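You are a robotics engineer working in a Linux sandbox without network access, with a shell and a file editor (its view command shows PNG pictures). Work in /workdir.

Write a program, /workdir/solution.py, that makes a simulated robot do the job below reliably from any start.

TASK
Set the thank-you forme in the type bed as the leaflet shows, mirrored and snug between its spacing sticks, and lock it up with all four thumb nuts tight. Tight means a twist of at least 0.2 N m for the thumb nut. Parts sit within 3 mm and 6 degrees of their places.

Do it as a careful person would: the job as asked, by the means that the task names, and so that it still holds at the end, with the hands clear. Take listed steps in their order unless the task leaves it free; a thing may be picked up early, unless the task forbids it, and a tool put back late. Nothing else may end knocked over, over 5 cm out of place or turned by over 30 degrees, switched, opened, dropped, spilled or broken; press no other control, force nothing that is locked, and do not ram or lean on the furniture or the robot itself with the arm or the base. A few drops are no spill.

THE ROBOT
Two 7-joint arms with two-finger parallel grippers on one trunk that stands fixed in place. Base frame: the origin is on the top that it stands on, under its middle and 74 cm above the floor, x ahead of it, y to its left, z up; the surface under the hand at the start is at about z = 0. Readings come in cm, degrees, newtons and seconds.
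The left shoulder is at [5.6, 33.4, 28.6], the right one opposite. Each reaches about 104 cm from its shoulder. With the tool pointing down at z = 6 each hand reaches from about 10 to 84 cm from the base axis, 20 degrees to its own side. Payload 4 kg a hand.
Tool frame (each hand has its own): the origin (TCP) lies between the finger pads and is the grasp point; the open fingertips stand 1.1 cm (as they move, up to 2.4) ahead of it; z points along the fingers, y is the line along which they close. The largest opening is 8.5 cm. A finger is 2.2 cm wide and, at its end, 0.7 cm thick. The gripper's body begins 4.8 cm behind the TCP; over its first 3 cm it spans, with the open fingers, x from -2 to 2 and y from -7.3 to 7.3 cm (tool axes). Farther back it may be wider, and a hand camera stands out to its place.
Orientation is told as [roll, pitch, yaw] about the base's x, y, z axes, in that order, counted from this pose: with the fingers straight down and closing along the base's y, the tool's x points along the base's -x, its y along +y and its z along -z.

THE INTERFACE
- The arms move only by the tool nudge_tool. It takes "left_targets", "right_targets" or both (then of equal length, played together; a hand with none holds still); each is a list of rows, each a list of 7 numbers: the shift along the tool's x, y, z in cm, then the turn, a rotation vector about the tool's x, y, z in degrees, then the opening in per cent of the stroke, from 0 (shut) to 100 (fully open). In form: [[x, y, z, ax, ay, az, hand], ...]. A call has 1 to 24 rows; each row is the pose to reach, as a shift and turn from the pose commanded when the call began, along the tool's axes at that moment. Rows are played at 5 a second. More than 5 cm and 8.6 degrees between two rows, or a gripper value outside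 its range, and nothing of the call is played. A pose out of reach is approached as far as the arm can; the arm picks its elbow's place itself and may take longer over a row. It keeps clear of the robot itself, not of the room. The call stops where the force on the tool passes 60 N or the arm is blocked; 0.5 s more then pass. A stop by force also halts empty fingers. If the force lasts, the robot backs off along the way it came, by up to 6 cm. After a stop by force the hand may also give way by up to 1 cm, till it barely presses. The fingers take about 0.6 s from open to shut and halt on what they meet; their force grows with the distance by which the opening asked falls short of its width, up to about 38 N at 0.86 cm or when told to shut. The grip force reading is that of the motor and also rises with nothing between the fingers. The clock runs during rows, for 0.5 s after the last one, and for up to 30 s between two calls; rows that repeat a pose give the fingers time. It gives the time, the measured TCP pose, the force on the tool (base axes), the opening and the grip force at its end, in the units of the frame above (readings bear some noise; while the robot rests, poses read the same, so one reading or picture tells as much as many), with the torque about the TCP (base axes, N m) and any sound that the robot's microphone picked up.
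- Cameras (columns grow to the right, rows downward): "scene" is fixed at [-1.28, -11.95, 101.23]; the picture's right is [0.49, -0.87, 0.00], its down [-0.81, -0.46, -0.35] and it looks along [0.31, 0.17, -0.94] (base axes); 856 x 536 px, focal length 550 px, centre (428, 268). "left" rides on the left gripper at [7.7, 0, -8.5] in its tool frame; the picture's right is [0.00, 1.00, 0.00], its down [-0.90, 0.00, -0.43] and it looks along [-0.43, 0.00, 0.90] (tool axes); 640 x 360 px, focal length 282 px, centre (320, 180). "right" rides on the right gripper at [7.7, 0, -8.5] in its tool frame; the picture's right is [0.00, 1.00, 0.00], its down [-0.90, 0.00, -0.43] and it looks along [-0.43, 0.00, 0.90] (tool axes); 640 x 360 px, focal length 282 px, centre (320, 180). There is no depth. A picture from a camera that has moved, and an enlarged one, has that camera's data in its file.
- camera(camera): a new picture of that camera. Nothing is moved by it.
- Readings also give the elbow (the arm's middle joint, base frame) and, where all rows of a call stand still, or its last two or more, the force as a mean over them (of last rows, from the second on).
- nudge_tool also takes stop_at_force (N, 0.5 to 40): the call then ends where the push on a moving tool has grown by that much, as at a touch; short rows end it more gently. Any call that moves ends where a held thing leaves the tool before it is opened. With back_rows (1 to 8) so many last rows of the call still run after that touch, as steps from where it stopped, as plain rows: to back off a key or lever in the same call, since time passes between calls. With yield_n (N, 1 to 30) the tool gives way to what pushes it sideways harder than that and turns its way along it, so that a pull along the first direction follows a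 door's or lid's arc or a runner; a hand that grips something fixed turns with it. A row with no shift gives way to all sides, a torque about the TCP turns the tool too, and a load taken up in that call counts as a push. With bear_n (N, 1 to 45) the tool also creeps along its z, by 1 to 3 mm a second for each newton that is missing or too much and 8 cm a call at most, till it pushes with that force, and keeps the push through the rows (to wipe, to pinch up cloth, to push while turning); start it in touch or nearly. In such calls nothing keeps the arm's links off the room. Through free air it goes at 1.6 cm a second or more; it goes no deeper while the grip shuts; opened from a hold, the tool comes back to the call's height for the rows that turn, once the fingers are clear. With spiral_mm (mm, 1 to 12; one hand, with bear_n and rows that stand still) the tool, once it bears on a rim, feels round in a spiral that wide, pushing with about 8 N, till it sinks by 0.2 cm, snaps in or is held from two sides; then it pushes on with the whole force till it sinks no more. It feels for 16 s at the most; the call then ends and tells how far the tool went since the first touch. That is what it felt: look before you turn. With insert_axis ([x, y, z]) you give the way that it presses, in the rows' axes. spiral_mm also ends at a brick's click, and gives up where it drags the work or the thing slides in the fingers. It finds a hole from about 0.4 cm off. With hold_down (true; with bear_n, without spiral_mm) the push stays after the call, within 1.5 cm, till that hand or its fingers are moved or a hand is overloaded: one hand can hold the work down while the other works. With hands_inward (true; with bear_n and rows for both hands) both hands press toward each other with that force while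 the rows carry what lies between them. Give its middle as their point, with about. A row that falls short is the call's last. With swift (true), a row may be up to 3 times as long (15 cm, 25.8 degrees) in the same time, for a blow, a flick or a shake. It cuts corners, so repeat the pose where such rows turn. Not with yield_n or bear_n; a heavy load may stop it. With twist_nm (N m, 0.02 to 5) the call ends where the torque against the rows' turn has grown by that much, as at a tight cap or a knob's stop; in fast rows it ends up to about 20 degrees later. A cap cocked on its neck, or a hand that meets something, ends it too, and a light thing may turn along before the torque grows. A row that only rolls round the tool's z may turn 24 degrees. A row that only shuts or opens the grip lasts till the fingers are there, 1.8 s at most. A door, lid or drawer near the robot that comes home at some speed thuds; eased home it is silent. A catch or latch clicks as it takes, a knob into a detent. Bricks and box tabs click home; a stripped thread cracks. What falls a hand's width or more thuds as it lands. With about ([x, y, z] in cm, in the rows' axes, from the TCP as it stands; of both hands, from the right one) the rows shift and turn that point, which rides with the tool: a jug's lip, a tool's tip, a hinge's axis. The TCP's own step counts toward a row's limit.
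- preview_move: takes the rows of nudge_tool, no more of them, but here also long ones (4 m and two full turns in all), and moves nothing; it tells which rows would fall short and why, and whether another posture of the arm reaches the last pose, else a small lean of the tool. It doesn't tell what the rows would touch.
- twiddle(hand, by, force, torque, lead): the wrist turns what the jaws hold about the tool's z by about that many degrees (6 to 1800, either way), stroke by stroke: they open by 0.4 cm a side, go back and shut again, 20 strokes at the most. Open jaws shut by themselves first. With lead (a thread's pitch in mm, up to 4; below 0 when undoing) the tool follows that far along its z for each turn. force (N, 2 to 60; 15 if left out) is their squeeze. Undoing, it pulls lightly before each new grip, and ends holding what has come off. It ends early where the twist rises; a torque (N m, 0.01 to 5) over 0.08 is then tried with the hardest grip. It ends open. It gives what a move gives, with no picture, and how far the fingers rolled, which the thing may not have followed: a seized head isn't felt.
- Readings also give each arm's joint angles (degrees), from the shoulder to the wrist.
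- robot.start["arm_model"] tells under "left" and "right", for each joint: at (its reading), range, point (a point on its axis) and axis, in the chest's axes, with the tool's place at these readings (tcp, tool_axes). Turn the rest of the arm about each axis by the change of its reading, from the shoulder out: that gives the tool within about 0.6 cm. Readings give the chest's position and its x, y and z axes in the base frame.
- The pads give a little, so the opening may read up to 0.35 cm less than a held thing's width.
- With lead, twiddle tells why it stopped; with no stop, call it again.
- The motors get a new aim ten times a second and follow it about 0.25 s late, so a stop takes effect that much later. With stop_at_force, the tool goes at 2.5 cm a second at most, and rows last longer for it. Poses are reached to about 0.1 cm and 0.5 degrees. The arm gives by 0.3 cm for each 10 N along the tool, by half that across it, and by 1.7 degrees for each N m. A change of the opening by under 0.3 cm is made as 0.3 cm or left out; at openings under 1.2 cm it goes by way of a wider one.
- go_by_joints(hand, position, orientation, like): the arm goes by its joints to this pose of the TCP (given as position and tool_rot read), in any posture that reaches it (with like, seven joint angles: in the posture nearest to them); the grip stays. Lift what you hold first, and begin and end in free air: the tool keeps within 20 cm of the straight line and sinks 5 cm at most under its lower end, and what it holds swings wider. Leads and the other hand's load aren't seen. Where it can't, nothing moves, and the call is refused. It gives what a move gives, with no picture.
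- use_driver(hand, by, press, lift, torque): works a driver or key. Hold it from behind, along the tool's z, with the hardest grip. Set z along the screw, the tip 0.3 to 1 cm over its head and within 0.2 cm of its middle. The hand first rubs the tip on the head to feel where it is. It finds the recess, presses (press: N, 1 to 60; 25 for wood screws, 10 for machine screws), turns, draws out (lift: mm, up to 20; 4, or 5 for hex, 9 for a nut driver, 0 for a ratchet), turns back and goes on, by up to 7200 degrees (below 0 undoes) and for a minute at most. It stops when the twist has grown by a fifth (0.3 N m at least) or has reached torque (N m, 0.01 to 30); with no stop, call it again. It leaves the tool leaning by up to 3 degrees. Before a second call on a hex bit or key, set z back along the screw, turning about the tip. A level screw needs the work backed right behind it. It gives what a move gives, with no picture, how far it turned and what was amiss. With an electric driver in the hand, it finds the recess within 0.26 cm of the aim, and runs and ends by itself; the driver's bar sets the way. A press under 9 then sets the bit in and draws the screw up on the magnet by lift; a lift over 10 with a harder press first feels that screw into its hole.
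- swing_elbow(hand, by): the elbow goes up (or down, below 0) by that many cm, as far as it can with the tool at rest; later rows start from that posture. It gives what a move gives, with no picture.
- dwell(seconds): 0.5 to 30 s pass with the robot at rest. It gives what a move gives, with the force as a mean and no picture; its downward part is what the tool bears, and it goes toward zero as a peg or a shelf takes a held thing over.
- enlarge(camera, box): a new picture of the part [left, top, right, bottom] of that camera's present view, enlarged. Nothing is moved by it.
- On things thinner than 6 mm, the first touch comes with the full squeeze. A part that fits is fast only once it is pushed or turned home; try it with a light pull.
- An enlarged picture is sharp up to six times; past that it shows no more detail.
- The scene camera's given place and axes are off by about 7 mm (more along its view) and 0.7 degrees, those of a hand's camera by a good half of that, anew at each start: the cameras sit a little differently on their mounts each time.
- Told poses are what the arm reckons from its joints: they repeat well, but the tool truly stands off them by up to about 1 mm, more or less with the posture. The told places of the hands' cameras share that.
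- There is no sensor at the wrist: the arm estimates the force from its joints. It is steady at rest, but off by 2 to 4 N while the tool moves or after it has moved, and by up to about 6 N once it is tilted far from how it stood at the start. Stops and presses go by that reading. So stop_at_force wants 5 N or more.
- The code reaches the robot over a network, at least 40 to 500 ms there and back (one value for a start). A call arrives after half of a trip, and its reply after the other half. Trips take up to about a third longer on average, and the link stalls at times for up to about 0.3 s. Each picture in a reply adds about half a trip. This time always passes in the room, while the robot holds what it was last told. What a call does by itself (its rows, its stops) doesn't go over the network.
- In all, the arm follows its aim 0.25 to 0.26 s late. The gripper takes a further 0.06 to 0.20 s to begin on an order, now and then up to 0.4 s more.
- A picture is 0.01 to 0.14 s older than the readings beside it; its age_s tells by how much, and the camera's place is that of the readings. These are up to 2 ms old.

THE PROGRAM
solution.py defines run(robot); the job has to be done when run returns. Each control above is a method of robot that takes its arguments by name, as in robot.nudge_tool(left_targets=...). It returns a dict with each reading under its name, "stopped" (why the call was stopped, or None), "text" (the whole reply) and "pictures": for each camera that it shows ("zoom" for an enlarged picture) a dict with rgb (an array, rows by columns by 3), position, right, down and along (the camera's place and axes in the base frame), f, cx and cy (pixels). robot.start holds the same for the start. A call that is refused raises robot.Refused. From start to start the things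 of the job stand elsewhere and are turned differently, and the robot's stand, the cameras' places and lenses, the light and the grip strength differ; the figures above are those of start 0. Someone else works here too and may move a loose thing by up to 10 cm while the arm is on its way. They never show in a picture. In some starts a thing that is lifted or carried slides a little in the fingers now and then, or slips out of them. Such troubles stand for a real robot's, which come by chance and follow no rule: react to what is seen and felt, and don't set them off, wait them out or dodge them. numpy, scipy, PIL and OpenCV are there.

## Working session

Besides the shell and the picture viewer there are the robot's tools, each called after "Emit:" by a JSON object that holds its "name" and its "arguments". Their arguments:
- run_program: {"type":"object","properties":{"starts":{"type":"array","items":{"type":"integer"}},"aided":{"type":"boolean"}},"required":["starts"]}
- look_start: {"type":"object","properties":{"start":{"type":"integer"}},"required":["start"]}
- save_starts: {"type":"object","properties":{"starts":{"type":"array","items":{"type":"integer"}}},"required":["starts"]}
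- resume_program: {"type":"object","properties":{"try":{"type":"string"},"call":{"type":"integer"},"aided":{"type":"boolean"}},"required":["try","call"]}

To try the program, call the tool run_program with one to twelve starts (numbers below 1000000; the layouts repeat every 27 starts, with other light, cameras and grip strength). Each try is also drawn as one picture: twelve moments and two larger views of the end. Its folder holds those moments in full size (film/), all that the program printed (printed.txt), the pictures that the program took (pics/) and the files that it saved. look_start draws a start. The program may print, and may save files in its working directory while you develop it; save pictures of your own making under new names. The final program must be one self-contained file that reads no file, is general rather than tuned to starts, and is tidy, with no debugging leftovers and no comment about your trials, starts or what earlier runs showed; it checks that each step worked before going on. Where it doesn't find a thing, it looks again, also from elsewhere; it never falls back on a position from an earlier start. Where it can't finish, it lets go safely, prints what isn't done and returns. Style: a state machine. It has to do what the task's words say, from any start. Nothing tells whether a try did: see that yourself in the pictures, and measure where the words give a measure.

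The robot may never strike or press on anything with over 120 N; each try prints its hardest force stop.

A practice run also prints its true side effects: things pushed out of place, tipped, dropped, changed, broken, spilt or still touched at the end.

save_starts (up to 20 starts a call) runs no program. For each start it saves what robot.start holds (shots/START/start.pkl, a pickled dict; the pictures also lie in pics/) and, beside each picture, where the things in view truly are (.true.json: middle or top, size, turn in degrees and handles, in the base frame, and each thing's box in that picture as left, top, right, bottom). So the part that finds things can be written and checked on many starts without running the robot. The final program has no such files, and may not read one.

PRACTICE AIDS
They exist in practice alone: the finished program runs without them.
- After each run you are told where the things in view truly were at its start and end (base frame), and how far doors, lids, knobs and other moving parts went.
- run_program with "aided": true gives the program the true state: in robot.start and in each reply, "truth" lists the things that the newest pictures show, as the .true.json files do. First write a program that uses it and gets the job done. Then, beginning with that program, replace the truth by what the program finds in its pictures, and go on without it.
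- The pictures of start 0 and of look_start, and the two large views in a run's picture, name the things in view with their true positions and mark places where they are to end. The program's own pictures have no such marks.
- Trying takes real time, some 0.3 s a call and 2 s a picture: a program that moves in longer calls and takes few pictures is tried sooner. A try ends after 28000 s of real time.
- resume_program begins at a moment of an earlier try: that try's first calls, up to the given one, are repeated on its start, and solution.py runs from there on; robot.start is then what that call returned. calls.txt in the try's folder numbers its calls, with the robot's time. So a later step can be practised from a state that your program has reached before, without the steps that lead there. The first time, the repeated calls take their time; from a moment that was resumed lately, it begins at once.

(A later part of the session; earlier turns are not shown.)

```bash
cd /workdir/dev && wc -l p*.py hooks*.py && cat mk.sh && cat p1_model.py
```

```text
  333 p1_model.py
  328 p2_vision.py
  282 p3_arm.py
  768 p4_job.py
   37 hooks.py
   60 hooks_run.py
   11 hooks_survey.py
 1819 total
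cd /workdir/dev; cat p1_model.py p2_vision.py p3_arm.py p4_job.py > core.py
if [ "$1" = final ]; then cp core.py ../solution.py; else cat core.py hooks.py hooks_run.py $@ > ../solution.py; fi
python3 -c "import ast;ast.parse(open('/workdir/solution.py').read())"
"""Sets the thank-you forme in the type bed and locks it up.

The hand cameras are calibrated on the bed. The parts are then found by colour and glyph and
put in one by one in the leaflet's order. Lengths are in cm, angles in degrees, and poses are
4 x 4 matrices. The bed's frame lies on the table under the inner corner of its two fences,
with x along the lines of type and y from the head of the forme to its foot.
"""
import re
from contextlib import suppress
from dataclasses import dataclass, field
from itertools import chain, islice, product

import cv2
import numpy as np
from numpy.linalg import inv, norm
from scipy.ndimage import gaussian_filter1d
from scipy.spatial.transform import Rotation


class Trouble(Exception):
    """A step did not go as planned."""


# ---------------------------------------------------------------- poses

def shift(x=0.0, y=0.0, z=0.0):
    pose = np.eye(4)
    pose[:3, 3] = x, y, z
    return pose


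def turn(x=0.0, y=0.0, z=0.0):
    pose = np.eye(4)
    pose[:3, :3] = cv2.Rodrigues(np.radians([float(x), float(y), float(z)]))[0]
    return pose


def motion(six):
    return shift(*six[:3]) @ turn(*six[3:6])


def moved(pose, six):
    """The pose shifted, and turned about its own origin, along the base's axes."""
    return shift(*pose[:3, 3]) @ motion(six) @ shift(*-pose[:3, 3]) @ pose


def raised(pose, height):
    return shift(z=height) @ pose


def between(a, b):
    """The shift and rotation vector from pose a to pose b, in a's axes."""
    step = inv(a) @ b
    return np.r_[step[:3, 3], Rotation.from_matrix(step[:3, :3]).as_rotvec(degrees=True)]


def apply(pose, points):
    return np.asarray(points, float) @ pose[:3, :3].T + pose[:3, 3]


def unit(vector):
    return vector / (norm(vector) + 1e-12)


def heading(vector):
    return np.degrees(np.arctan2(vector[1], vector[0]))


def wrap(angle):
    return (angle + 180) % 360 - 180


def apart(a, b):
    """The level distance between two poses."""
    return norm(a[:2, 3] - b[:2, 3])


def box_distance(points, pose, size):
    """Signed distances of points from a box."""
    out = np.abs(apply(inv(pose), points)) - np.asarray(size) / 2
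    return norm(np.maximum(out, 0), axis=-1) + np.minimum(out.max(axis=-1), 0)


def levels(points, boxes):
    """The top of the highest upright box under each point, or else the table."""
    top = np.zeros(np.shape(points)[:-1])
    for pose, size in boxes:
        over = np.all(np.abs(apply(inv(pose), points)[..., :2]) < np.divide(size[:2], 2) - 0.15, axis=-1)
        top = np.maximum(top, over * (pose[2, 3] + size[2] / 2))
    return top


# ---------------------------------------------------------------- the parts

PLATE_Z, FENCE_Z, STUD_Z, CASE_Z = 1.0, 2.19, 3.5, 0.5
BED_X, BED_Y, FENCE = 18.6, 16.085, 1.385
BED_MIDDLE = np.array([(BED_X - FENCE) / 2, (BED_Y - FENCE) / 2, PLATE_Z])
STUDS = [(16.81, 2.1), (16.81, 8.5), (9.71, 14.26), (3.31, 14.26)]
BAR_HOLES = [(-3.2, 1.2), (3.2, 1.2)]
SORT_DEPTH, SORT_HEIGHT, RELIEF = 3.4, 2.3, 0.3
LINES = [["T", "H", "A", "N", "K"], ["heart", "Y", "O", "U", "heart"]]

# Each sort's width, and its glyph's outline and counter as x,y pairs in tenths of a millimetre.
GLYPHS = {
    "T": (2.3, "-99,-149 99,-149 99,-60 56,-60 56,-91 38,-91 38,89 55,89 55,149 -55,149 -55,89 "
               "-38,89 -38,-91 -56,-91 -56,-60 -99,-60"),
    "H": (2.8, "-123,-149 -8,-149 -8,-89 -23,-89 -23,-27 23,-27 23,-89 8,-89 8,-149 123,-149 "
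               "123,-89 108,-89 108,89 123,89 123,149 8,149 8,89 23,89 23,23 -23,23 -23,89 -8,89 "
               "-8,149 -123,149 -123,89 -108,89 -108,-89 -123,-89"),
    "A": (2.7, "-54,-149 55,-149 106,89 119,89 119,149 1,149 1,89 19,89 14,53 -31,53 -36,89 "
               "-17,89 -17,149 -119,149 -119,89 -106,89|-9,-66 -24,13 7,13"),
    "N": (2.5, "-108,-149 -24,-149 43,12 43,-89 32,-89 32,-149 108,-149 108,-89 95,-89 95,149 "
               "31,149 -43,-30 -43,89 -32,89 -32,149 -108,149 -108,89 -96,89 -96,-89 -108,-89"),
    "K": (2.6, "-113,-149 -7,-149 -7,-89 -20,-89 -20,-32 25,-89 9,-89 9,-149 113,-149 113,-89 "
               "99,-89 51,-32 101,89 113,89 113,149 39,149 -7,28 -20,45 -20,89 -7,89 -7,149 "
               "-113,149 -113,89 -99,89 -99,-89 -113,-89"),
    "Y": (2.95, "-131,-149 2,-149 2,-89 -9,-89 14,-32 36,-89 26,-89 26,-149 131,-149 131,-89 "
                "117,-89 49,46 49,89 66,89 66,149 -65,149 -65,89 -48,89 -48,46 -118,-89 -131,-89"),
    "O": (2.4, "0,-150 32,-145 60,-131 82,-104 96,-68 103,-24 103,24 96,68 82,104 60,131 32,145 "
               "0,150 -32,145 -60,131 -82,104 -96,68 -103,24 -103,-24 -96,-68 -82,-104 -60,-131 "
               "-32,-145|0,-85 -14,-79 -20,-62 -20,62 -14,79 0,85 14,79 20,62 20,-62 14,-79"),
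    "U": (3.25, "-146,-149 -3,-149 -3,-89 -18,-89 -18,68 -10,82 6,86 22,82 30,68 30,-89 14,-89 "
                "14,-149 146,-149 146,-89 127,-89 126,56 114,97 94,123 57,142 0,149 -50,143 "
                "-90,125 -113,97 -126,56 -127,-89 -146,-89"),
    "E": (2.2, "-93,-149 92,-149 92,-37 33,-37 33,-92 -3,-92 -3,-24 22,-24 22,17 -3,17 -3,87 "
               "33,87 33,28 92,28 92,149 -93,149 -93,89 -80,89 -80,-89 -93,-89"),
    "R": (3.05, "-136,-149 47,-149 78,-141 104,-121 119,-89 120,-48 109,-15 80,10 106,21 118,49 "
                "119,89 135,89 135,149 26,149 23,38 11,24 -19,20 -19,89 3,89 3,149 -136,149 "
                "-136,89 -119,89 -119,-89 -136,-89|-20,-91 -20,-24 8,-24 22,-36 22,-80 10,-91"),
    "heart": (2.15, "0,-66 19,-87 42,-95 65,-89 83,-73 92,-44 89,-22 78,-1 17,64 0,96 -17,64 "
                    "-78,-1 -89,-22 -92,-44 -83,-73 -65,-89 -42,-95 -19,-87"),
}

# Weights on log R, G, B whose sum falls on leaving a surface of that colour.
RED, BLUE, BRASS = (1, -1, 0), (-1, 0, 1), (0, 1, -1)
WOOD, DARK, STEEL = (-0.3, 1.6, -1), (0, -1, 0), (-1, 0, 1)


def rectangle(x, y):
    return np.array([(-x, -y), (x, -y), (x, y), (-x, y)]) / 2


def circle(radius, centre=(0, 0), corners=20):
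    angles = np.arange(corners) * 2 * np.pi / corners
    return np.c_[np.cos(angles), np.sin(angles)] * radius / np.cos(np.pi / corners) + centre


def edge(a, b, face, other_face, outward, contrast, pitch):
    """Sample rows of an edge that shows when just one of its two faces is toward the camera."""
    a, b = np.array(a, float), np.array(b, float)
    count = max(1, round(norm(b - a) / pitch))
    return [(a + (b - a) * (k + 0.5) / count, (b - a) / norm(b - a), face, other_face, outward,
             contrast) for k in range(count)]


def walls(outline):
    """The ends and the outward normal of each side of an anticlockwise outline."""
    return [(a, b, np.array([b[1] - a[1], a[0] - b[0], 0]) / norm(b - a))
            for a, b in zip(outline, np.roll(outline, -1, axis=0))]


def prism(outline, low, high, contrast, pitch, uprights=True):
    """The edges that can make up the silhouette of an extruded outline."""
    up = np.array([0, 0, 1.0])
    rows, sides = [], walls(outline)
    for k, (a, b, wall) in enumerate(sides):
        rows += edge((*a, high), (*b, high), up, wall, wall + up, contrast, pitch)
        rows += edge((*a, low), (*b, low), -up, wall, wall - up, contrast, pitch)
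        if uprights:
            before = sides[k - 1][2]
            rows += edge((*a, low), (*a, high), before, wall, before + wall, contrast, pitch)
    return rows


def hole(centre, radius, z):
    return [row for a, b, wall in walls(circle(radius, centre))
            for row in edge((*a, z), (*b, z), (0, 0, z), (0, 0, 0), wall, (-1, 0, 0), 1)]


def solid(outline, low, high):
    return np.array([(*corner, z) for corner in outline for z in (low, high)])


@dataclass(eq=False)
class Shape:
    """A kind of part, with the edges to fit in pictures and the convex pieces of its own colour."""
    name: str
    kind: str
    size: np.ndarray
    edges: np.ndarray
    solids: tuple = ()
    glyph: tuple = ()

    def __post_init__(self):
        self.size, self.edges = np.array(self.size, float), np.array(self.edges, float)
        self.corners = np.array(list(product((-0.5, 0.5), repeat=3))) * self.size
        self.solids = self.solids or (self.corners,)
        lattice = np.array(list(product(*(np.linspace(-side / 2, side / 2, 2 + int(side)) for side in self.size))))
        self.body = np.vstack(self.solids) if self.kind == "nut" else lattice
        self.boxes = [self.size - (0, 0, 2 * RELIEF), self.size - (0.3, 0.4, 0)] if self.glyph else [self.size]


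def sort_shape(name):
    width, text = GLYPHS[name]
    glyph = tuple(np.array([pair.split(",") for pair in ring.split()], float) / 100
                  for ring in text.split("|"))
    top = SORT_HEIGHT / 2
    block = rectangle(width, SORT_DEPTH), -top, top - RELIEF
    rows = prism(*block, WOOD, 0.25)
    for ring in glyph:
        rows += prism(ring, top - RELIEF, top, RED if name == "heart" else DARK, 0.15, False)
    return Shape(name, "sort", (width, SORT_DEPTH, SORT_HEIGHT), rows, (solid(*block),), glyph)


def bed_shape():
    size = np.array([BED_X + FENCE, BED_Y + FENCE, 2 * PLATE_Z])
    rows = []
    for a, b, wall in walls(rectangle(*size[:2]) + BED_MIDDLE[:2]):
        z = FENCE_Z if wall.sum() < 0 else PLATE_Z
        rows += edge((*a, z), (*b, z), (0, 0, 1), (0, 0, 0), wall, STEEL, 0.4)
    return Shape("bed", "bed", size, rows)


BED = bed_shape()
SORTS = {name: sort_shape(name) for name in GLYPHS}
STICK = Shape("spacing stick", "stick", (13, 1.2, 1.4),
              prism(rectangle(13, 1.2), -0.7, 0.7, BLUE, 0.15))
BAR = Shape("lock bar", "bar", (10.4, 5, 1.3),
            prism(rectangle(10.4, 5), -0.65, 0.65, RED, 0.3)
            + [row for centre in BAR_HOLES for row in hole(centre, 0.33, 0.65)])
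NUT = Shape("thumb nut", "nut", (2.5, 2.5, 1.6),
            prism(circle(1.265, corners=48), -0.26, 0.78, BRASS, 0.3) + hole((0, 0), 0.283, 0.8),
            (solid(circle(1.25), -0.26, 0.8), solid(circle(0.69), -0.8, -0.26)))
CASE = Shape("type case", "case", (26.4, 23.4, 2 * CASE_Z), prism(rectangle(26.4, 23.4), 0, 1.3, RED, 0.6))

# The bed's fences, studs and plate and the case's floor and rim, as boxes: pose, size.
BED_BOXES = [(shift(BED_MIDDLE[0], -FENCE / 2), (BED.size[0], FENCE, 2 * FENCE_Z)),
             (shift(-FENCE / 2, BED_MIDDLE[1]), (FENCE, BED.size[1], 2 * FENCE_Z)),
             *((shift(*stud), (0.6, 0.6, 2 * STUD_Z)) for stud in STUDS),
             (shift(*BED_MIDDLE[:2]), BED.size)]
CASE_BOXES = [(shift(), CASE.size), *((shift(x), (0.6, 23.4, 2.8)) for x in (-12.9, 12.9)),
              *((shift(0, y), (26.4, 0.6, 2.8)) for y in (-11.4, 11.4))]


@dataclass(eq=False)
class Thing:
    shape: Shape
    pose: np.ndarray
    quality: float = 0.0

    @property
    def foot(self):
        """The level of its lowest point."""
        return apply(self.pose, self.shape.body)[:, 2].min()

    @property
    def upright(self):
        return self.pose[2, 2] > 0.999

    def surroundings(self):
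        return apply(self.pose, self.shape.corners * (1 + 1.6 / self.shape.size))


@dataclass(eq=False)
class Slot:
    """A part's place in the bed's frame."""
    label: str
    shape: Shape
    pose: np.ndarray
    filled: bool = False
    tight: bool = False
    doubted: bool = False
    tries: int = 0
    failed_grips: list = field(default_factory=list)

    @property
    def done(self):
        return self.filled and (self.tight or self.shape is not NUT)


def leaflet_slots():
    """The places of all parts, in the order of the leaflet's steps."""
    slots, y = [], 0.0
    for number, line in enumerate(LINES + [[]], 1):
        slots.append(Slot(f"spacing stick {number}", STICK,
                          shift(*(STICK.size / 2 + (0, y, PLATE_Z)))))
        x, y = 0.0, y + STICK.size[1]
        for name in line:
            shape = SORTS[name]
            slots.append(Slot(f"{name} in line {number}", shape,
                              shift(*(shape.size / 2 + (x, y, PLATE_Z)))))
            x += shape.size[0]
        y += SORT_DEPTH
    for label, studs, yaw in (("side", STUDS[:2], -90), ("foot", STUDS[2:], 0)):
        over_studs = shift(*np.mean(studs, axis=0), PLATE_Z + BAR.size[2] / 2)
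        slots.append(Slot(f"{label} lock bar", BAR,
                          over_studs @ turn(z=yaw) @ shift(y=-BAR_HOLES[0][1])))
    for number, stud in enumerate(STUDS, 1):
        slots.append(Slot(f"thumb nut {number}", NUT,
                          shift(*stud, PLATE_Z + BAR.size[2] + NUT.size[2] / 2)))
    return slots


# ---------------------------------------------------------------- the hand

DOWN = turn(y=180)
CAMERA = shift(7.7, 0, -8.5) @ turn(y=-25.5) @ turn(z=90)
PICTURE, FOCAL = np.array([640, 360]), 282
STROKE = 8.5


def fingertip(gap):
    """How far the fingertips stand ahead of the TCP at this opening."""
    return np.sqrt(5.75 ** 2 - (gap / 2 - 0.55) ** 2) - 3.32


def finger_hulls(gap):
    """Corner points of the convex pieces of both fingers, in the tool's frame."""
    y, z = gap / 2, fingertip(gap)
    pieces = [[(1.1, y, z), (1.1, y + 0.75, z), (1.1, y, z - 3.8), (1.1, y + 0.75, z - 3.8)],
              [(0.8, y + 0.7, z - 1.6), (1.4, y, z - 3.8), (1.4, y + 2.6, z - 3.8)],
              [(2, y, z - 3.8), (2, y + 2.8, z - 3.8), (2, 0, -6), (2, 7.3, -6)]]
    return [np.array([(front * x, side * y, z) for x, y, z in piece for front in (-1, 1)])
            for piece in pieces for side in (-1, 1)]



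def finger_points(gap):
    """Points on the outsides of both fingers, which thicken toward the hand, in the tool's frame."""
    return [(x, side * (gap / 2 + out), fingertip(gap) - up)
            for x in np.linspace(-1.2, 1.2, 6) for side in (-1, 1)
            for out, up in [(0, 0)] + [(0.72 + 0.45 * up, up) for up in np.arange(0, 3.1, 0.25)]]
```

```bash
cd /workdir/dev && cat p3_arm.py
```

```text
# ---------------------------------------------------------------- moving

SHOULDER_Z = 28.6
SHOULDERS = {"left": np.array([6, 33, SHOULDER_Z]), "right": np.array([6, -33, SHOULDER_Z])}
UPPER_ARM, FOREARM, HAND = 42.1, 31.4, 31.0
WRIST_REACH = (25.8, 71.8)
ROLL_LIMIT = 164
TOUCH = 10            # newtons; well above the error of the force reading

# Balls that cover the hand, in the tool's frame: x, y, z, radius.
HAND_BALLS = np.array([(0, 0, 0, 1.5), (0, 3.2, -2.5, 2.2), (0, -3.2, -2.5, 2.2),
                       (0, 4.8, -6.3, 2.5), (0, -4.8, -6.3, 2.5), (0, 0, -9, 4), (0, 0, -15, 4.7),
                       (0, 0, -22, 4.7), (0, 0, -30, 6), (8, 0, -9.5, 3.2),
                       (5.5, 2.5, -17, 3), (5.5, -2.5, -17, 3)])
# The robot's mast, its foot, its bracket and the arms' columns: pose, size, rounding.
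ROBOT_BOXES = [(shift(), (0, 0, 200), 3), (shift(), (0, 0, 8), 5.3), (shift(-1.5, 0, 9), (18, 5.5, 3), 0),
               *((shift(*shoulder[:2]), (0, 0, 60), 5.5) for shoulder in SHOULDERS.values())]
# The room that the leaflet on its stand and the wall behind it may take, in the bed's frame.
ROOM_BOXES = [(shift(10, -9) @ turn(x=31) @ shift(0, -5, 15), (54, 10, 31), 0),
              (shift(0, -86), (400, 100, 400), 0)]


def links(stance):
    """The upper arm, forearm and hand as vectors in the arm's upright plane, with the elbow up.

    A stance is a pose as the arm sees it: the wrist's bearing and level distance from the shoulder,
    the TCP's height, the outward and sideways parts of the tool's axis, and the last joint's roll."""
    _, radius, z, outward, sideways, _ = stance
    hand = HAND * np.array([outward, sideways, -np.sqrt(max(0, 1 - outward ** 2 - sideways ** 2))])
    wrist = np.array([radius, 0, z - hand[2] - SHOULDER_Z])
    bend = (UPPER_ARM ** 2 + wrist @ wrist - FOREARM ** 2) / (2 * UPPER_ARM * norm(wrist))
    rise = np.arccos(min(bend, 1)) + np.arctan2(wrist[2], radius)
    upper = UPPER_ARM * np.array([np.cos(rise), 0, np.sin(rise)])
    return upper, wrist - upper, hand


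def wrist_bend(stance):
    """The sine of the angle by which the hand hangs below the forearm's line."""
    _, fore, hand = links(stance)
    return (hand[0] * fore[2] - hand[2] * fore[0]) / (HAND * FOREARM)


def rows_needed(a, b, step):
    way = between(a, b)
    return max(norm(way[:3]) / step, norm(way[3:]) / 7.3)


class Rig:
    """The robot with its newest readings."""

    def __init__(self, robot):
        self.robot = robot
        self.readings = robot.start
        self.obstacles = list(ROBOT_BOXES)
        self.arms = [Arm(self, "left"), Arm(self, "right")]

    def learn_room(self, bed):
        self.obstacles = ROBOT_BOXES + [(bed @ pose, size, rounding) for pose, size, rounding in ROOM_BOXES]
        for arm in self.arms:
            arm.reserve_rest()

    def call(self, control, **arguments):
        try:
            reply = getattr(self.robot, control)(**arguments)
        except self.robot.Refused as refusal:
            raise Trouble(f"{control} was refused: {refusal}") from refusal
        if "left_position" in reply:
            self.readings = reply
        return reply


class Arm:
    def __init__(self, rig, name):
        self.rig, self.name = rig, name
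        self.shoulder = SHOULDERS[name]
        self.side = np.sign(self.shoulder[1])
        self.opening = STROKE
        self.parked = False
        self.rest = []
        self.load = np.empty((0, 3))
        self.mount_error = np.eye(4)
        self.table_colour = None

    def reading(self, name):
        return np.array(self.rig.readings[f"{self.name}_{name}"], float)

    @property
    def other(self):
        return next(arm for arm in self.rig.arms if arm is not self)

    @property
    def gap(self):
        return float(self.reading("finger_gap"))

    @property
    def pose(self):
        roll, pitch, yaw = self.reading("tool_rot")
        return shift(*self.reading("position")) @ turn(z=yaw) @ turn(y=pitch) @ turn(x=roll) @ DOWN

    def tool(self, stance):
        """The tool's pose in a stance."""
        upper, fore, hand = links(stance)
        hinge = np.cross(unit(hand), unit(fore)) - (0, 0.3, 0)
        front = unit(np.cross(hinge, hand))
        pose = shift(*(upper + fore + hand))
        pose[:3, :3] = np.transpose([front, np.cross(unit(hand), front), unit(hand)])
        return shift(*self.shoulder) @ turn(z=stance[0]) @ pose @ turn(z=-stance[5])

    def stance(self, tool):
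        wrist = tool[:3, 3] - HAND * tool[:3, 2] - self.shoulder
        axis = apply(turn(z=-heading(wrist)), tool[:3, 2])
        stance = np.array([heading(wrist), norm(wrist[:2]), tool[2, 3], *axis[:2], 0])
        stance[5] = -heading(tool[:3, 0] @ self.tool(stance)[:3, :3])
        return stance

    @property
    def roll(self):
        return -self.side * self.reading("joint angles")[6]

    def clearance(self, tool):
        """The least distance of the hand, its load and the arm from the robot, the leaflet and the wall."""
        centres = apply(tool, np.vstack([HAND_BALLS[:, :3], self.load]))
        radii = np.r_[HAND_BALLS[:, 3], [0.5] * len(self.load)]
        gaps = [box_distance(centres, pose, size) - rounding - radii
                for pose, size, rounding in self.rig.obstacles + self.other.rest]
        arm = np.linspace(self.shoulder, tool[:3, 3] - HAND * tool[:3, 2], 12)
        from_mast = norm(arm[:, :2], axis=1) - 7.5 - 6 * np.sin(np.linspace(0, np.pi, 12))
        return min(np.min(gaps), from_mast.min())

    def reaches(self, tool, margin=0.5):
        """Whether the arm can take this pose, well off its limits and its singular postures."""
        wrist = tool[:3, 3] - HAND * tool[:3, 2] - self.shoulder
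        if tool[2, 2] > -0.35 or not WRIST_REACH[0] < norm(wrist) < WRIST_REACH[1]:
            return False
        stance = self.stance(tool)
        upper, fore, hand = map(unit, links(stance))
        return (abs(stance[0]) < 115 and abs(stance[5]) < ROLL_LIMIT and upper[0] > 0.2 and hand @ fore > -0.3
                and wrist_bend(stance) > 0.5 + 0.4 * hand[2] and self.clearance(tool) > margin)

    def strain(self, tool):
        """A cost for a pose that grows toward the arm's limits and toward obstacles."""
        stance = self.stance(tool)
        return (abs(stance[5]) ** 3 / 4e5 + 30 * max(0, 0.4 - wrist_bend(stance))
                + 6 * max(0, 3 - self.clearance(tool)))

    @property
    def holding(self):
        return self.opening == 0 and self.gap > 0.7

    def rows(self, poses):
        here = self.pose
        return {f"{self.name}_targets": [[*between(here, pose).tolist(), 100 * self.opening / STROKE]
                                         for pose in poses]}

    def play(self, poses, **options):
        """Runs through the poses and comes to rest. Returns why it stopped early, or None."""
        for first in range(0, len(poses), 22):
            part = poses[first:first + 22]
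            reply = self.rig.call("nudge_tool", **self.rows(part + part[-1:] * 2), **options)
            if reply["stopped"]:
                return reply["stopped"]
        return None

    def line(self, *goals, step=2.0, **options):
        """Goes straight to each goal in turn. Returns why it stopped early, or None."""
        poses = [self.pose]
        for goal in goals:
            start, count = poses[-1], int(rows_needed(poses[-1], goal, step)) + 1
            poses += [start @ motion(between(start, goal) * (k + 1) / count) for k in range(count)]
        return self.play(poses[1:], **options)

    def feel(self, *goals, step=0.4):
        """Goes straight toward each goal in turn, and tells whether a touch ended the move."""
        return bool(self.line(*goals, step=step, stop_at_force=TOUCH))

    def feel_round(self):
        """Bears down lightly and feels round in a spiral until the held part sinks."""
        self.rig.call("nudge_tool", **self.rows([self.pose] * 3), bear_n=6, spiral_mm=4)

    def set_fingers(self, opening):
        opening = float(np.clip(opening, 0, STROKE))
        if opening != self.opening:
            self.opening, self.load = opening, np.empty((0, 3))
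            self.play([self.pose])

    def sweep(self, start, goal, step):
        """The poses from one stance to another, a row apart."""
        probes = [self.tool(stance) for stance in np.linspace(start, goal, 13)]
        count = 12 * max(rows_needed(a, b, step) for a, b in zip(probes, probes[1:]))
        return (self.tool(stance) for stance in np.linspace(start, goal, int(count) + 2)[1:])

    def route(self, goal):
        """Stances that lead clear of everything to a pose: straight, or else by short detours."""
        def needed(pose):
            return min(1.5, *(clearance - 0.4 + 0.1 * norm(pose[:3, 3] - end[:3, 3]) for end, clearance in ends))

        def clear(a, b):
            return all(self.clearance(pose) > needed(pose) for pose in self.sweep(a, b, 2))

        def detour(via):
            return sum(norm((via - end) * (0.7, 1, 1, 30, 30, 0.15)) for end in (start, finish))

        ends = [(end, self.clearance(end)) for end in (self.pose, goal)]
        start, finish = self.stance(self.pose), self.stance(goal)
        start[5] = self.roll + wrap(start[5] - self.roll)
        if clear(start, finish):
            return [start, finish]
        heights = np.unique(4 * np.ceil(np.array([start[2], finish[2], start[2] + 8]) / 4))
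        grid = np.array(list(product(range(-100, 101, 10), (29, 37, 45, 55), heights, [0], [0], range(-160, 161, 40))))
        vias = (via for via in sorted(grid, key=detour) if self.reaches(self.tool(via), 2.5))
        outward, inward = [[start]], [[finish]]
        for via in chain([start + (0, 0, 6, 0, 0, 0)], islice(vias, 300)):
            there = next((way + [via] for way in outward[:2] + outward[:1:-1][:3] if clear(way[-1], via)), None)
            onward = next(([via] + way for way in inward[:2] + inward[:1:-1][:3] if clear(way[0], via)), None)
            if there and onward:
                return there + onward[1:]
            outward += [there] if there else []
            inward += [onward] if onward else []
        raise Trouble("there is no clear way for the arm")

    def travel(self, goal, step=4.5):
        """Goes through free air to the goal, with the other arm out of the way."""
        if not self.other.parked:
            self.other.park()
        self.parked = False
        self.fly(goal, step)
        error = between(self.pose, goal)
        if norm(error[:3]) > 0.6 or norm(error[3:]) > 3:
            self.fly(goal, step)
            if apart(self.pose, goal) > 0.6 or norm(between(self.pose, goal)[3:]) > 3:
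                raise Trouble("the arm fell short")

    def fly(self, goal, step=4.5):
        way = self.route(goal)
        poses = [pose for a, b in zip(way, way[1:]) for pose in self.sweep(a, b, step)]
        for part in np.array_split(poses, 1 + len(poses) // 14):
            stopped = self.play(list(part))
            if stopped:
                raise Trouble(stopped)
            self.raise_elbow()

    def raise_elbow(self):
        """Brings the elbow back over the line from shoulder to wrist if it has drifted off."""
        elbow = self.reading("elbow")
        drift = apply(turn(z=-self.stance(self.pose)[0]), elbow - self.shoulder)[1]
        if abs(drift) > np.clip(norm(elbow[:2]) - 10, 6, 10):
            self.rig.call("swing_elbow", hand=self.name, by=30)

    def rest_poses(self):
        """Poses in which the arm is folded away on its own side, the most remote first."""
        poses = (self.tool((self.side * bearing, 29, 13, 0, 0, roll)) for bearing in range(70, -60, -10)
                 for roll in sorted((-110, 0, 110), key=lambda roll: abs(roll - self.roll)))
        return (pose for pose in poses if self.reaches(pose, 1.5))

    def reserve_rest(self):
        """Marks the room that the arm takes when it is parked, for the other arm to keep out of."""
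        bearing = self.stance(next(self.rest_poses(), self.pose))[0]
        self.rest = [(shift(*self.shoulder) @ turn(z=bearing) @ shift(16), (32, 0, 100), 7)]

    def park(self):
        self.fly(next(self.rest_poses(), self.pose))
        self.parked = True

    def look(self, points=None):
        """Takes a picture, enlarged to the given points if there are any."""
        if points is None:
            picture = self.rig.call("camera", camera=self.name)["pictures"][self.name]
        else:
            local = apply(inv(self.pose @ CAMERA @ self.mount_error), points)
            pixels = np.clip(PICTURE / 2 + FOCAL * local[:, :2] / np.maximum(local[:, 2:], 1), 0, PICTURE)
            half = PICTURE / 2 * np.clip(((np.ptp(pixels, axis=0) + 24) / PICTURE).max(), 0.2, 1)
            centre = np.clip((pixels.min(0) + pixels.max(0)) / 2, half, PICTURE - half)
            box = np.round(np.r_[centre - half, centre + half]).astype(int).tolist()
            picture = self.rig.call("enlarge", camera=self.name, box=box)["pictures"]["zoom"]
        view = View(picture, self.gap, self.mount_error, self.table_colour)
        if view.table_colour is None:
            colours = view.log_colour[view.clear > 0]
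            view.table_colour = np.median(colours[colours[:, 1] > np.median(colours[:, 1])]
                                          @ (np.eye(3) - [[0], [1], [0]]), axis=0)
        return view
```

```bash
cd /workdir/dev && cat p2_vision.py
```

```text
# ---------------------------------------------------------------- seeing

GOOD_FIT = 0.6


class View:
    """A hand camera's picture with the camera's pose."""

    def __init__(self, picture, gap, mount_error, table_colour):
        told = shift(*picture["position"])
        told[:3, :3] = np.transpose([picture["right"], picture["down"], picture["along"]])
        self.pose = told @ mount_error
        self.f = picture["f"]
        self.centre = np.array([picture["cx"], picture["cy"]]) - 0.5
        self.rgb = np.asarray(picture["rgb"], np.float32)
        self.log_colour = np.log(cv2.GaussianBlur(self.rgb, (0, 0), 0.8) + 4)
        self.table_colour = table_colour
        self.clear = np.pad(np.ones(np.subtract(self.rgb.shape[:2], 4), np.uint8), 2)
        for hull in finger_hulls(gap - 0.1):
            corners = self.pixels(apply(inv(CAMERA @ mount_error), hull))
            cv2.fillConvexPoly(self.clear, cv2.convexHull(corners.astype(np.int32)), 0)

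    def pixels(self, local):
        return self.centre + self.f * local[..., :2] / np.maximum(local[..., 2:], 0.1)

    def project(self, points):
        return self.pixels(apply(inv(self.pose), points))

    def ground(self, pixels, z):
        """Where the rays through these pixels meet the level z."""
        flat = (np.asarray(pixels, float) - self.centre) / self.f
        rays = np.concatenate([flat, np.ones_like(flat[..., :1])], -1) @ self.pose[:3, :3].T
        return self.pose[:3, 3] + rays * (z - self.pose[2, 3]) / np.minimum(rays[..., 2:], -0.05)

    def shows(self, points):
        return sample(self.clear, self.project(points)[None])[0] > 0

    def mask(self, kind):
        """The pixels that have the colour of this kind of thing, judged against the table's."""
        colour = self.log_colour - self.table_colour
        red, yellow = colour[..., 0] - colour[..., 1], colour[..., 1] - colour[..., 2]
        light = colour[..., 1] - np.percentile(colour[..., 1], 75)
        masks = {"bar": red > 0.55,
                 "stick": (red < -0.33) & (yellow < -0.28),
                 "nut": (yellow > 0.55) & (red > 0.1) & (red < 0.55),
                 "sort": (yellow > 0.1) & (yellow < 0.5) & (red > 0) & (red < 0.09 + yellow / 2),
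                 "pale": (yellow > -0.06) & (red > -0.06) & (red < 0.2),
                 "bed": (red + yellow < -0.1) & (red > -0.33) & (light < -0.25),
                 "case": (red > 0.14) & (red < 0.55) & (yellow < 0.3),
                 "table": (np.abs(red) < 0.1) & (np.abs(yellow) < 0.14) & (light > -0.6)}
        return masks[kind].astype(np.uint8) & self.clear

    def paint(self, mask, things):
        """Draws the things into a mask, the farthest first. Glyphs come out as 0."""
        def outline(points):
            return np.int32(16 * np.clip(self.pixels(apply(local, points)), -2000, 2000))

        for thing in sorted(things, key=lambda thing: -norm(thing.pose[:3, 3] - self.pose[:3, 3])):
            local = inv(self.pose) @ thing.pose
            for piece in thing.shape.solids:
                cv2.fillConvexPoly(mask, cv2.convexHull(outline(piece)), 1, shift=4)
            if thing.shape.glyph and local[:3, 2] @ local[:3, 3] < -SORT_HEIGHT / 2:
                cv2.fillPoly(mask, [outline(ring @ np.eye(2, 3) + (0, 0, SORT_HEIGHT / 2))
                                    for ring in thing.shape.glyph], 0, shift=4)
        return mask

    def covered(self, things):
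        """The pixels on these things and close by them."""
        return cv2.dilate(self.paint(np.zeros_like(self.clear), things), np.ones((7, 7), np.uint8))

    def hide(self, things):
        """Leaves these things' pixels out of all fits."""
        self.clear = self.clear & (1 - self.covered(things))

    def blobs(self, kind, z, known=()):
        """The rectangle round each patch of a kind's colour at level z: pose, length, width."""
        mask = self.mask(kind) & (1 - self.covered(known))
        mask = cv2.morphologyEx(mask, cv2.MORPH_OPEN, np.ones((3, 3), np.uint8))
        for contour in cv2.findContours(mask, cv2.RETR_EXTERNAL, cv2.CHAIN_APPROX_NONE)[0]:
            outline = self.ground(contour[:, 0], z)[:, :2].astype(np.float32)
            centre, (length, width), yaw = cv2.minAreaRect(outline)
            if width > length:
                length, width, yaw = width, length, yaw + 90
            if cv2.contourArea(outline) > max(1.5, 0.45 * length * width):
                yield shift(*centre, z) @ turn(z=yaw), length, width


def sample(image, pixels):
    pixels = np.clip(pixels, -9, 9999).astype(np.float32)
    return cv2.remap(image, pixels[..., 0], pixels[..., 1], cv2.INTER_LINEAR)


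def find_edges(shape, view, local, reach):
    """Looks across each visible edge of a shape, posed in the camera's frame, for its image.

    Returns the edge points, the pixels found, the normals there, whether an edge was
    found at all, and the picture's scale in pixels to the cm."""
    points, along, face, other_face, outward, contrast = shape.edges.transpose(1, 0, 2)
    sight = inv(local)[:3, 3] - points
    pixels = view.pixels(apply(local, points))
    shown = ((sight * face).sum(1) > 0) != ((sight * other_face).sum(1) > 0)
    shown &= sample(view.clear, pixels[None])[0] > 0
    if shown.sum() < 12:
        return None
    points, pixels = points[shown], pixels[shown]
    tangent = view.pixels(apply(local, points + 0.01 * along[shown])) - pixels
    tangent /= norm(tangent, axis=1, keepdims=True) + 1e-12
    normal = tangent[:, ::-1] * (1, -1)
    outside = view.pixels(apply(local, points + 0.01 * outward[shown])) - pixels
    normal *= np.sign((normal * outside).sum(1))[:, None]

    scale = view.f / np.median(apply(local, points)[:, 2])
    radius = np.clip(reach * scale, 2.5, 60)
    steps = np.arange(-radius - 3, radius + 3.1, 0.5)
    across = pixels[:, None] + normal[:, None] * steps[:, None]
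    profile = np.mean([sample(view.rgb, across + k * tangent[:, None]) for k in (-1, 0, 1)], axis=0)
    slope = gaussian_filter1d(profile, 1.6, axis=1, order=1)
    fall = -(gaussian_filter1d(np.log(profile + 8), 2, axis=1, order=1)
             * contrast[shown, None]).sum(2) * sample(view.clear, across)
    gate = np.clip(2 * fall / (np.abs(fall).max(1, keepdims=True) + 1e-6), 0, 1)
    score = norm(slope, axis=2) * gate
    best = np.argmax((score * np.exp(-0.5 * (steps / radius) ** 2))[:, 5:-5], axis=1) + 5
    rows = np.arange(len(best))
    before, peak, after = (score[rows, best + k] for k in (-1, 0, 1))
    fine = np.clip((after - before) / np.maximum(2 * (2 * peak - before - after), 1e-6), -1, 1)
    found = pixels + normal * (steps[best] + 0.5 * fine)[:, None]
    return points, found, normal, (fall[rows, best] > 0.012) & (peak > 0.8), scale


def fit_edges(shape, views, local_pose, spread, reach):
    """Finds the x for which the shape at local_pose(x, view) best meets the pictures' edges.

    spread is how far each part of x is expected to be from zero. Also returns the share of
    the edges that are met."""
    spread = np.asarray(spread, float)
    x = np.zeros(len(spread))
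    for radius in np.geomspace(reach, 0.06, 6):
        marks = [(view, find_edges(shape, view, local_pose(x, view), radius)) for view in views]
        marks = [(view, *mark) for view, mark in marks if mark]
        if not marks:
            return x, 0.0

        def misses(guess):
            return np.concatenate([
                ((view.pixels(apply(local_pose(guess, view), points)) - found) * normal).sum(1)
                for view, points, found, normal, _, _ in marks])

        real = np.concatenate([mark[4] for mark in marks])
        scale = np.mean([mark[5] for mark in marks])
        for _ in range(4):
            miss = misses(x)
            slopes = np.transpose([(misses(x + step) - miss) * 1e3 for step in np.diag(spread) / 1e3])
            weight = real / (1 + (miss / max(0.6, radius * scale / 3)) ** 2) * 60 * len(marks) / len(miss)
            weighted = slopes.T * weight
            x = x - spread * np.linalg.solve(weighted @ slopes + np.eye(len(x)),
                                             weighted @ miss + x / spread)
    return x, float(np.mean(real / (1 + (misses(x) / max(1.2, 0.045 * scale)) ** 4)))


LYING = (1, 1, 0.02, 0.05, 0.05, 10)


def fit(shape, pose, views, spread=LYING, reach=0.5):
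    """The thing of this shape that the views show near the given pose."""
    x, quality = fit_edges(shape, views, lambda x, view: inv(view.pose) @ moved(pose, x), spread, reach)
    return Thing(shape, moved(pose, x), quality)


def best_fit(shape, poses, views, spread=LYING, reach=0.5):
    return max((fit(shape, pose, views, spread, reach) for pose in poses),
               key=lambda thing: thing.quality)


def find_bed(view):
    """The bed's pose, or None. Its studs, which stand out on the plate, tell which way it lies."""
    def stud_contrast(pose):
        patches = [apply(pose, np.add(list(product(np.linspace(-0.6, 0.6, 9), repeat=2)), stud)
                         @ np.eye(2, 3) + (0, 0, STUD_Z - 0.8)) for stud in STUDS]
        return np.median([sample(spots, view.project(patch)[None]).max() for patch in patches])

    spots = cv2.morphologyEx(view.log_colour[..., 2], cv2.MORPH_TOPHAT, np.ones((11, 11)))
    for pose, length, width in view.blobs("bed", PLATE_Z):
        if 17 < length < 25 and 14 < width < 23:
            beds = [fit(BED, pose @ turn(z=yaw) @ shift(*-BED_MIDDLE), [view],
                        (2, 2, 0.5, 0.4, 0.4, 10), 1.5) for yaw in range(0, 360, 90)]
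            poses = [bed.pose for bed in beds if bed.quality > GOOD_FIT]
            best = max(poses, key=stud_contrast, default=None)
            if best is not None and stud_contrast(best) > 0.2:
                return shift(*best[:2, 3]) @ turn(z=heading(best[:, 0]))
    return None


def find_plain_parts(view, floor):
    """The sticks, bars and nuts that lie flat. floor(pose) is the level that they lie on."""
    things = []
    for shape in (STICK, BAR, NUT):
        for pose, length, width in view.blobs(shape.kind, shape.size[2] / 2):
            if -1 < length - shape.size[0] < 2.2 and -0.6 < width - shape.size[1] < 2:
                pose[:3, 3] = view.ground(view.project(pose[:3, 3]), floor(pose) + pose[2, 3])
                ways = [pose, pose @ turn(z=180)] if shape is BAR else [pose]
                things.append(best_fit(shape, ways, [view]))
    return [thing for thing in things if thing.quality > GOOD_FIT]


def face_picture(shape, scale):
    """A sort's face, wood bright and glyph dark, at so many pixels to the cm."""
    size = np.floor(shape.size[:2] * scale).astype(int)
    face = np.ones(size[::-1] * 8, np.float32)
    cv2.fillPoly(face, [np.round((ring * scale + size / 2) * 8 - 0.5).astype(np.int32)
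                        for ring in shape.glyph], 0)
    return cv2.GaussianBlur(cv2.resize(face, tuple(size), interpolation=cv2.INTER_AREA), (0, 0), 0.6)


def match_glyphs(view, centre, radius, floor, scale=9):
    """Compares the view within a radius with the face of each sort, turned every way.

    For each place that looks like a sort, yields the rival matches there, the best first."""
    level = floor(shift(*centre[:2])) + SORT_HEIGHT - RELIEF / 2
    ticks = np.arange(-radius - 2, radius + 2, 1 / scale)
    grid = np.stack([*np.meshgrid(ticks, ticks), np.zeros((len(ticks),) * 2)], -1)
    green = cv2.GaussianBlur(view.rgb[..., 1], (0, 0), 0.4 * view.f / view.pose[2, 3] / scale)
    faces = {shape: face_picture(shape, scale) for shape in SORTS.values()}
    wood = view.mask("pale").astype(np.float32)
    matches = []
    for yaw in range(0, 180, 5):
        plane = shift(*centre[:2], level) @ turn(z=yaw)
        pixels = view.pixels(apply(inv(view.pose) @ plane, grid))
        plan = sample(green, pixels)
        patch = np.ones((2 * scale,) * 2, np.uint8)
        likely = ((cv2.blur(sample(wood, pixels), (3 * scale,) * 2) > 0.06)
                  & (cv2.erode(plan, patch) < 0.7 * cv2.dilate(plan, patch))
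                  & (cv2.erode(sample(view.clear, pixels), patch) > 0))
        for (shape, face), half_turns in product(faces.items(), (0, 1)) if likely.any() else ():
            score = cv2.matchTemplate(plan, np.rot90(face, 2 * half_turns).copy(), cv2.TM_CCOEFF_NORMED)
            for row, column in np.argwhere((score > 0.55) & (score == cv2.dilate(score, None))):
                if likely[row + face.shape[0] // 2, column + face.shape[1] // 2]:
                    y, x = ticks[[row, column]] + (np.array(face.shape) - 1) / 2 / scale
                    matches.append(Thing(shape, plane @ shift(x, y) @ turn(z=180 * half_turns),
                                         score[row, column]))
    matches.sort(key=lambda match: -match.quality)
    while matches:
        first, rivals = matches[0], {}
        for match in matches:
            if apart(match.pose, first.pose) < 1 and match.quality > first.quality - 0.12:
                rivals.setdefault((match.shape, match.pose[:3, 0] @ first.pose[:3, 0] > 0), match)
        matches = [match for match in matches if apart(match.pose, first.pose) > 2]
        yield list(rivals.values())[:4]


def find_sorts(view, centre, radius, floor):
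    """The sorts that stand face up within a radius, told apart by their glyphs."""
    things = []
    for rivals in match_glyphs(view, centre, radius, floor):
        fits = []
        for match in rivals:
            pose = match.pose.copy()
            base = floor(pose)
            pose[:3, 3] = view.ground(view.project(pose[:3, 3]), base + SORT_HEIGHT - RELIEF / 2)
            pose[2, 3] = base + SORT_HEIGHT / 2
            thing = fit(match.shape, pose, [view], reach=0.15)
            fits.append((thing.quality + match.quality, thing))
        things.append(max(fits, key=lambda pair: pair[0])[1])
    return [thing for thing in things if thing.quality > GOOD_FIT
            and view.shows(apply(thing.pose, thing.shape.corners[1::2])).all()]



CUBE_TURNS = [turn(*vector) for vector in Rotation.create_group("O").as_rotvec(degrees=True)]


class Silhouettes:
    """Fits a part that may lie any way up to the patches of its colour in some views."""

    def __init__(self, shape, views, known, supports):
        self.shape, self.views, self.supports = shape, views, supports
        self.random = np.random.default_rng(0)
        self.known = [view.paint(np.zeros_like(view.clear), known) for view in views]
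        self.sure = [view.mask(shape.kind) for view in views]
        glare = [view.mask("table") * (shape.kind == "sort") for view in views]
        self.against = [view.clear & (1 - (sure | pale)) for view, sure, pale in zip(views, self.sure, glare)]

    def votes(self, pose):
        """How many more pixels are explained with the part at this pose, and how many change."""
        gained = changed = 0
        for view, known, sure, against in zip(self.views, self.known, self.sure, self.against):
            painted = view.paint(known.copy(), [Thing(self.shape, pose)])
            change = (painted ^ known) & (sure | against)
            count = cv2.countNonZero(change)
            gained += count - 2 * cv2.countNonZero(change & (painted ^ sure))
            changed += count
        return gained, changed

    def gap(self, pose):
        """How far the part floats over what it could rest on."""
        points = apply(pose, self.shape.body)
        return np.min(points[:, 2] - levels(points, self.supports))

    def score(self, pose):
        gained, gap = self.votes(pose)[0], self.gap(pose)
        return gained - abs(gained) * (0.3 * max(-gap, 0) + 0.1 * np.clip(gap, 0, 0.6))

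    def climb(self, pose, spread, steps):
        best = self.score(pose)
        for scale in np.geomspace(1, 0.05, steps):
            trial = moved(pose, self.random.normal(size=6) * spread * scale * (self.random.random(6) < 0.5))
            if self.random.random() < 0.3 and spread[2]:
                trial = raised(trial, -self.gap(trial))
            score = self.score(trial)
            if score > best:
                best, pose = score, trial
        return pose

    def thing(self, pose):
        gained, changed = self.votes(pose)
        return Thing(self.shape, pose, gained / max(changed, 500))

    def near(self, pose):
        """The part close to a known pose."""
        return self.thing(self.climb(pose, (0.4, 0.4, 0, 0, 0, 8), 200))

    def anywhere(self, pose):
        """The part within a few cm of a pose, turned any way."""
        for reach in (1.5, 0.5):
            poses = [self.climb(pose @ way, [reach] * 3 + [25 * reach] * 3, 200) for way in CUBE_TURNS]
            pose = max((self.climb(pose, [0.3] * 3 + [10] * 3, 300)
                        for pose in sorted(poses, key=self.score)[-4:]), key=self.score)
        return self.thing(pose)
```

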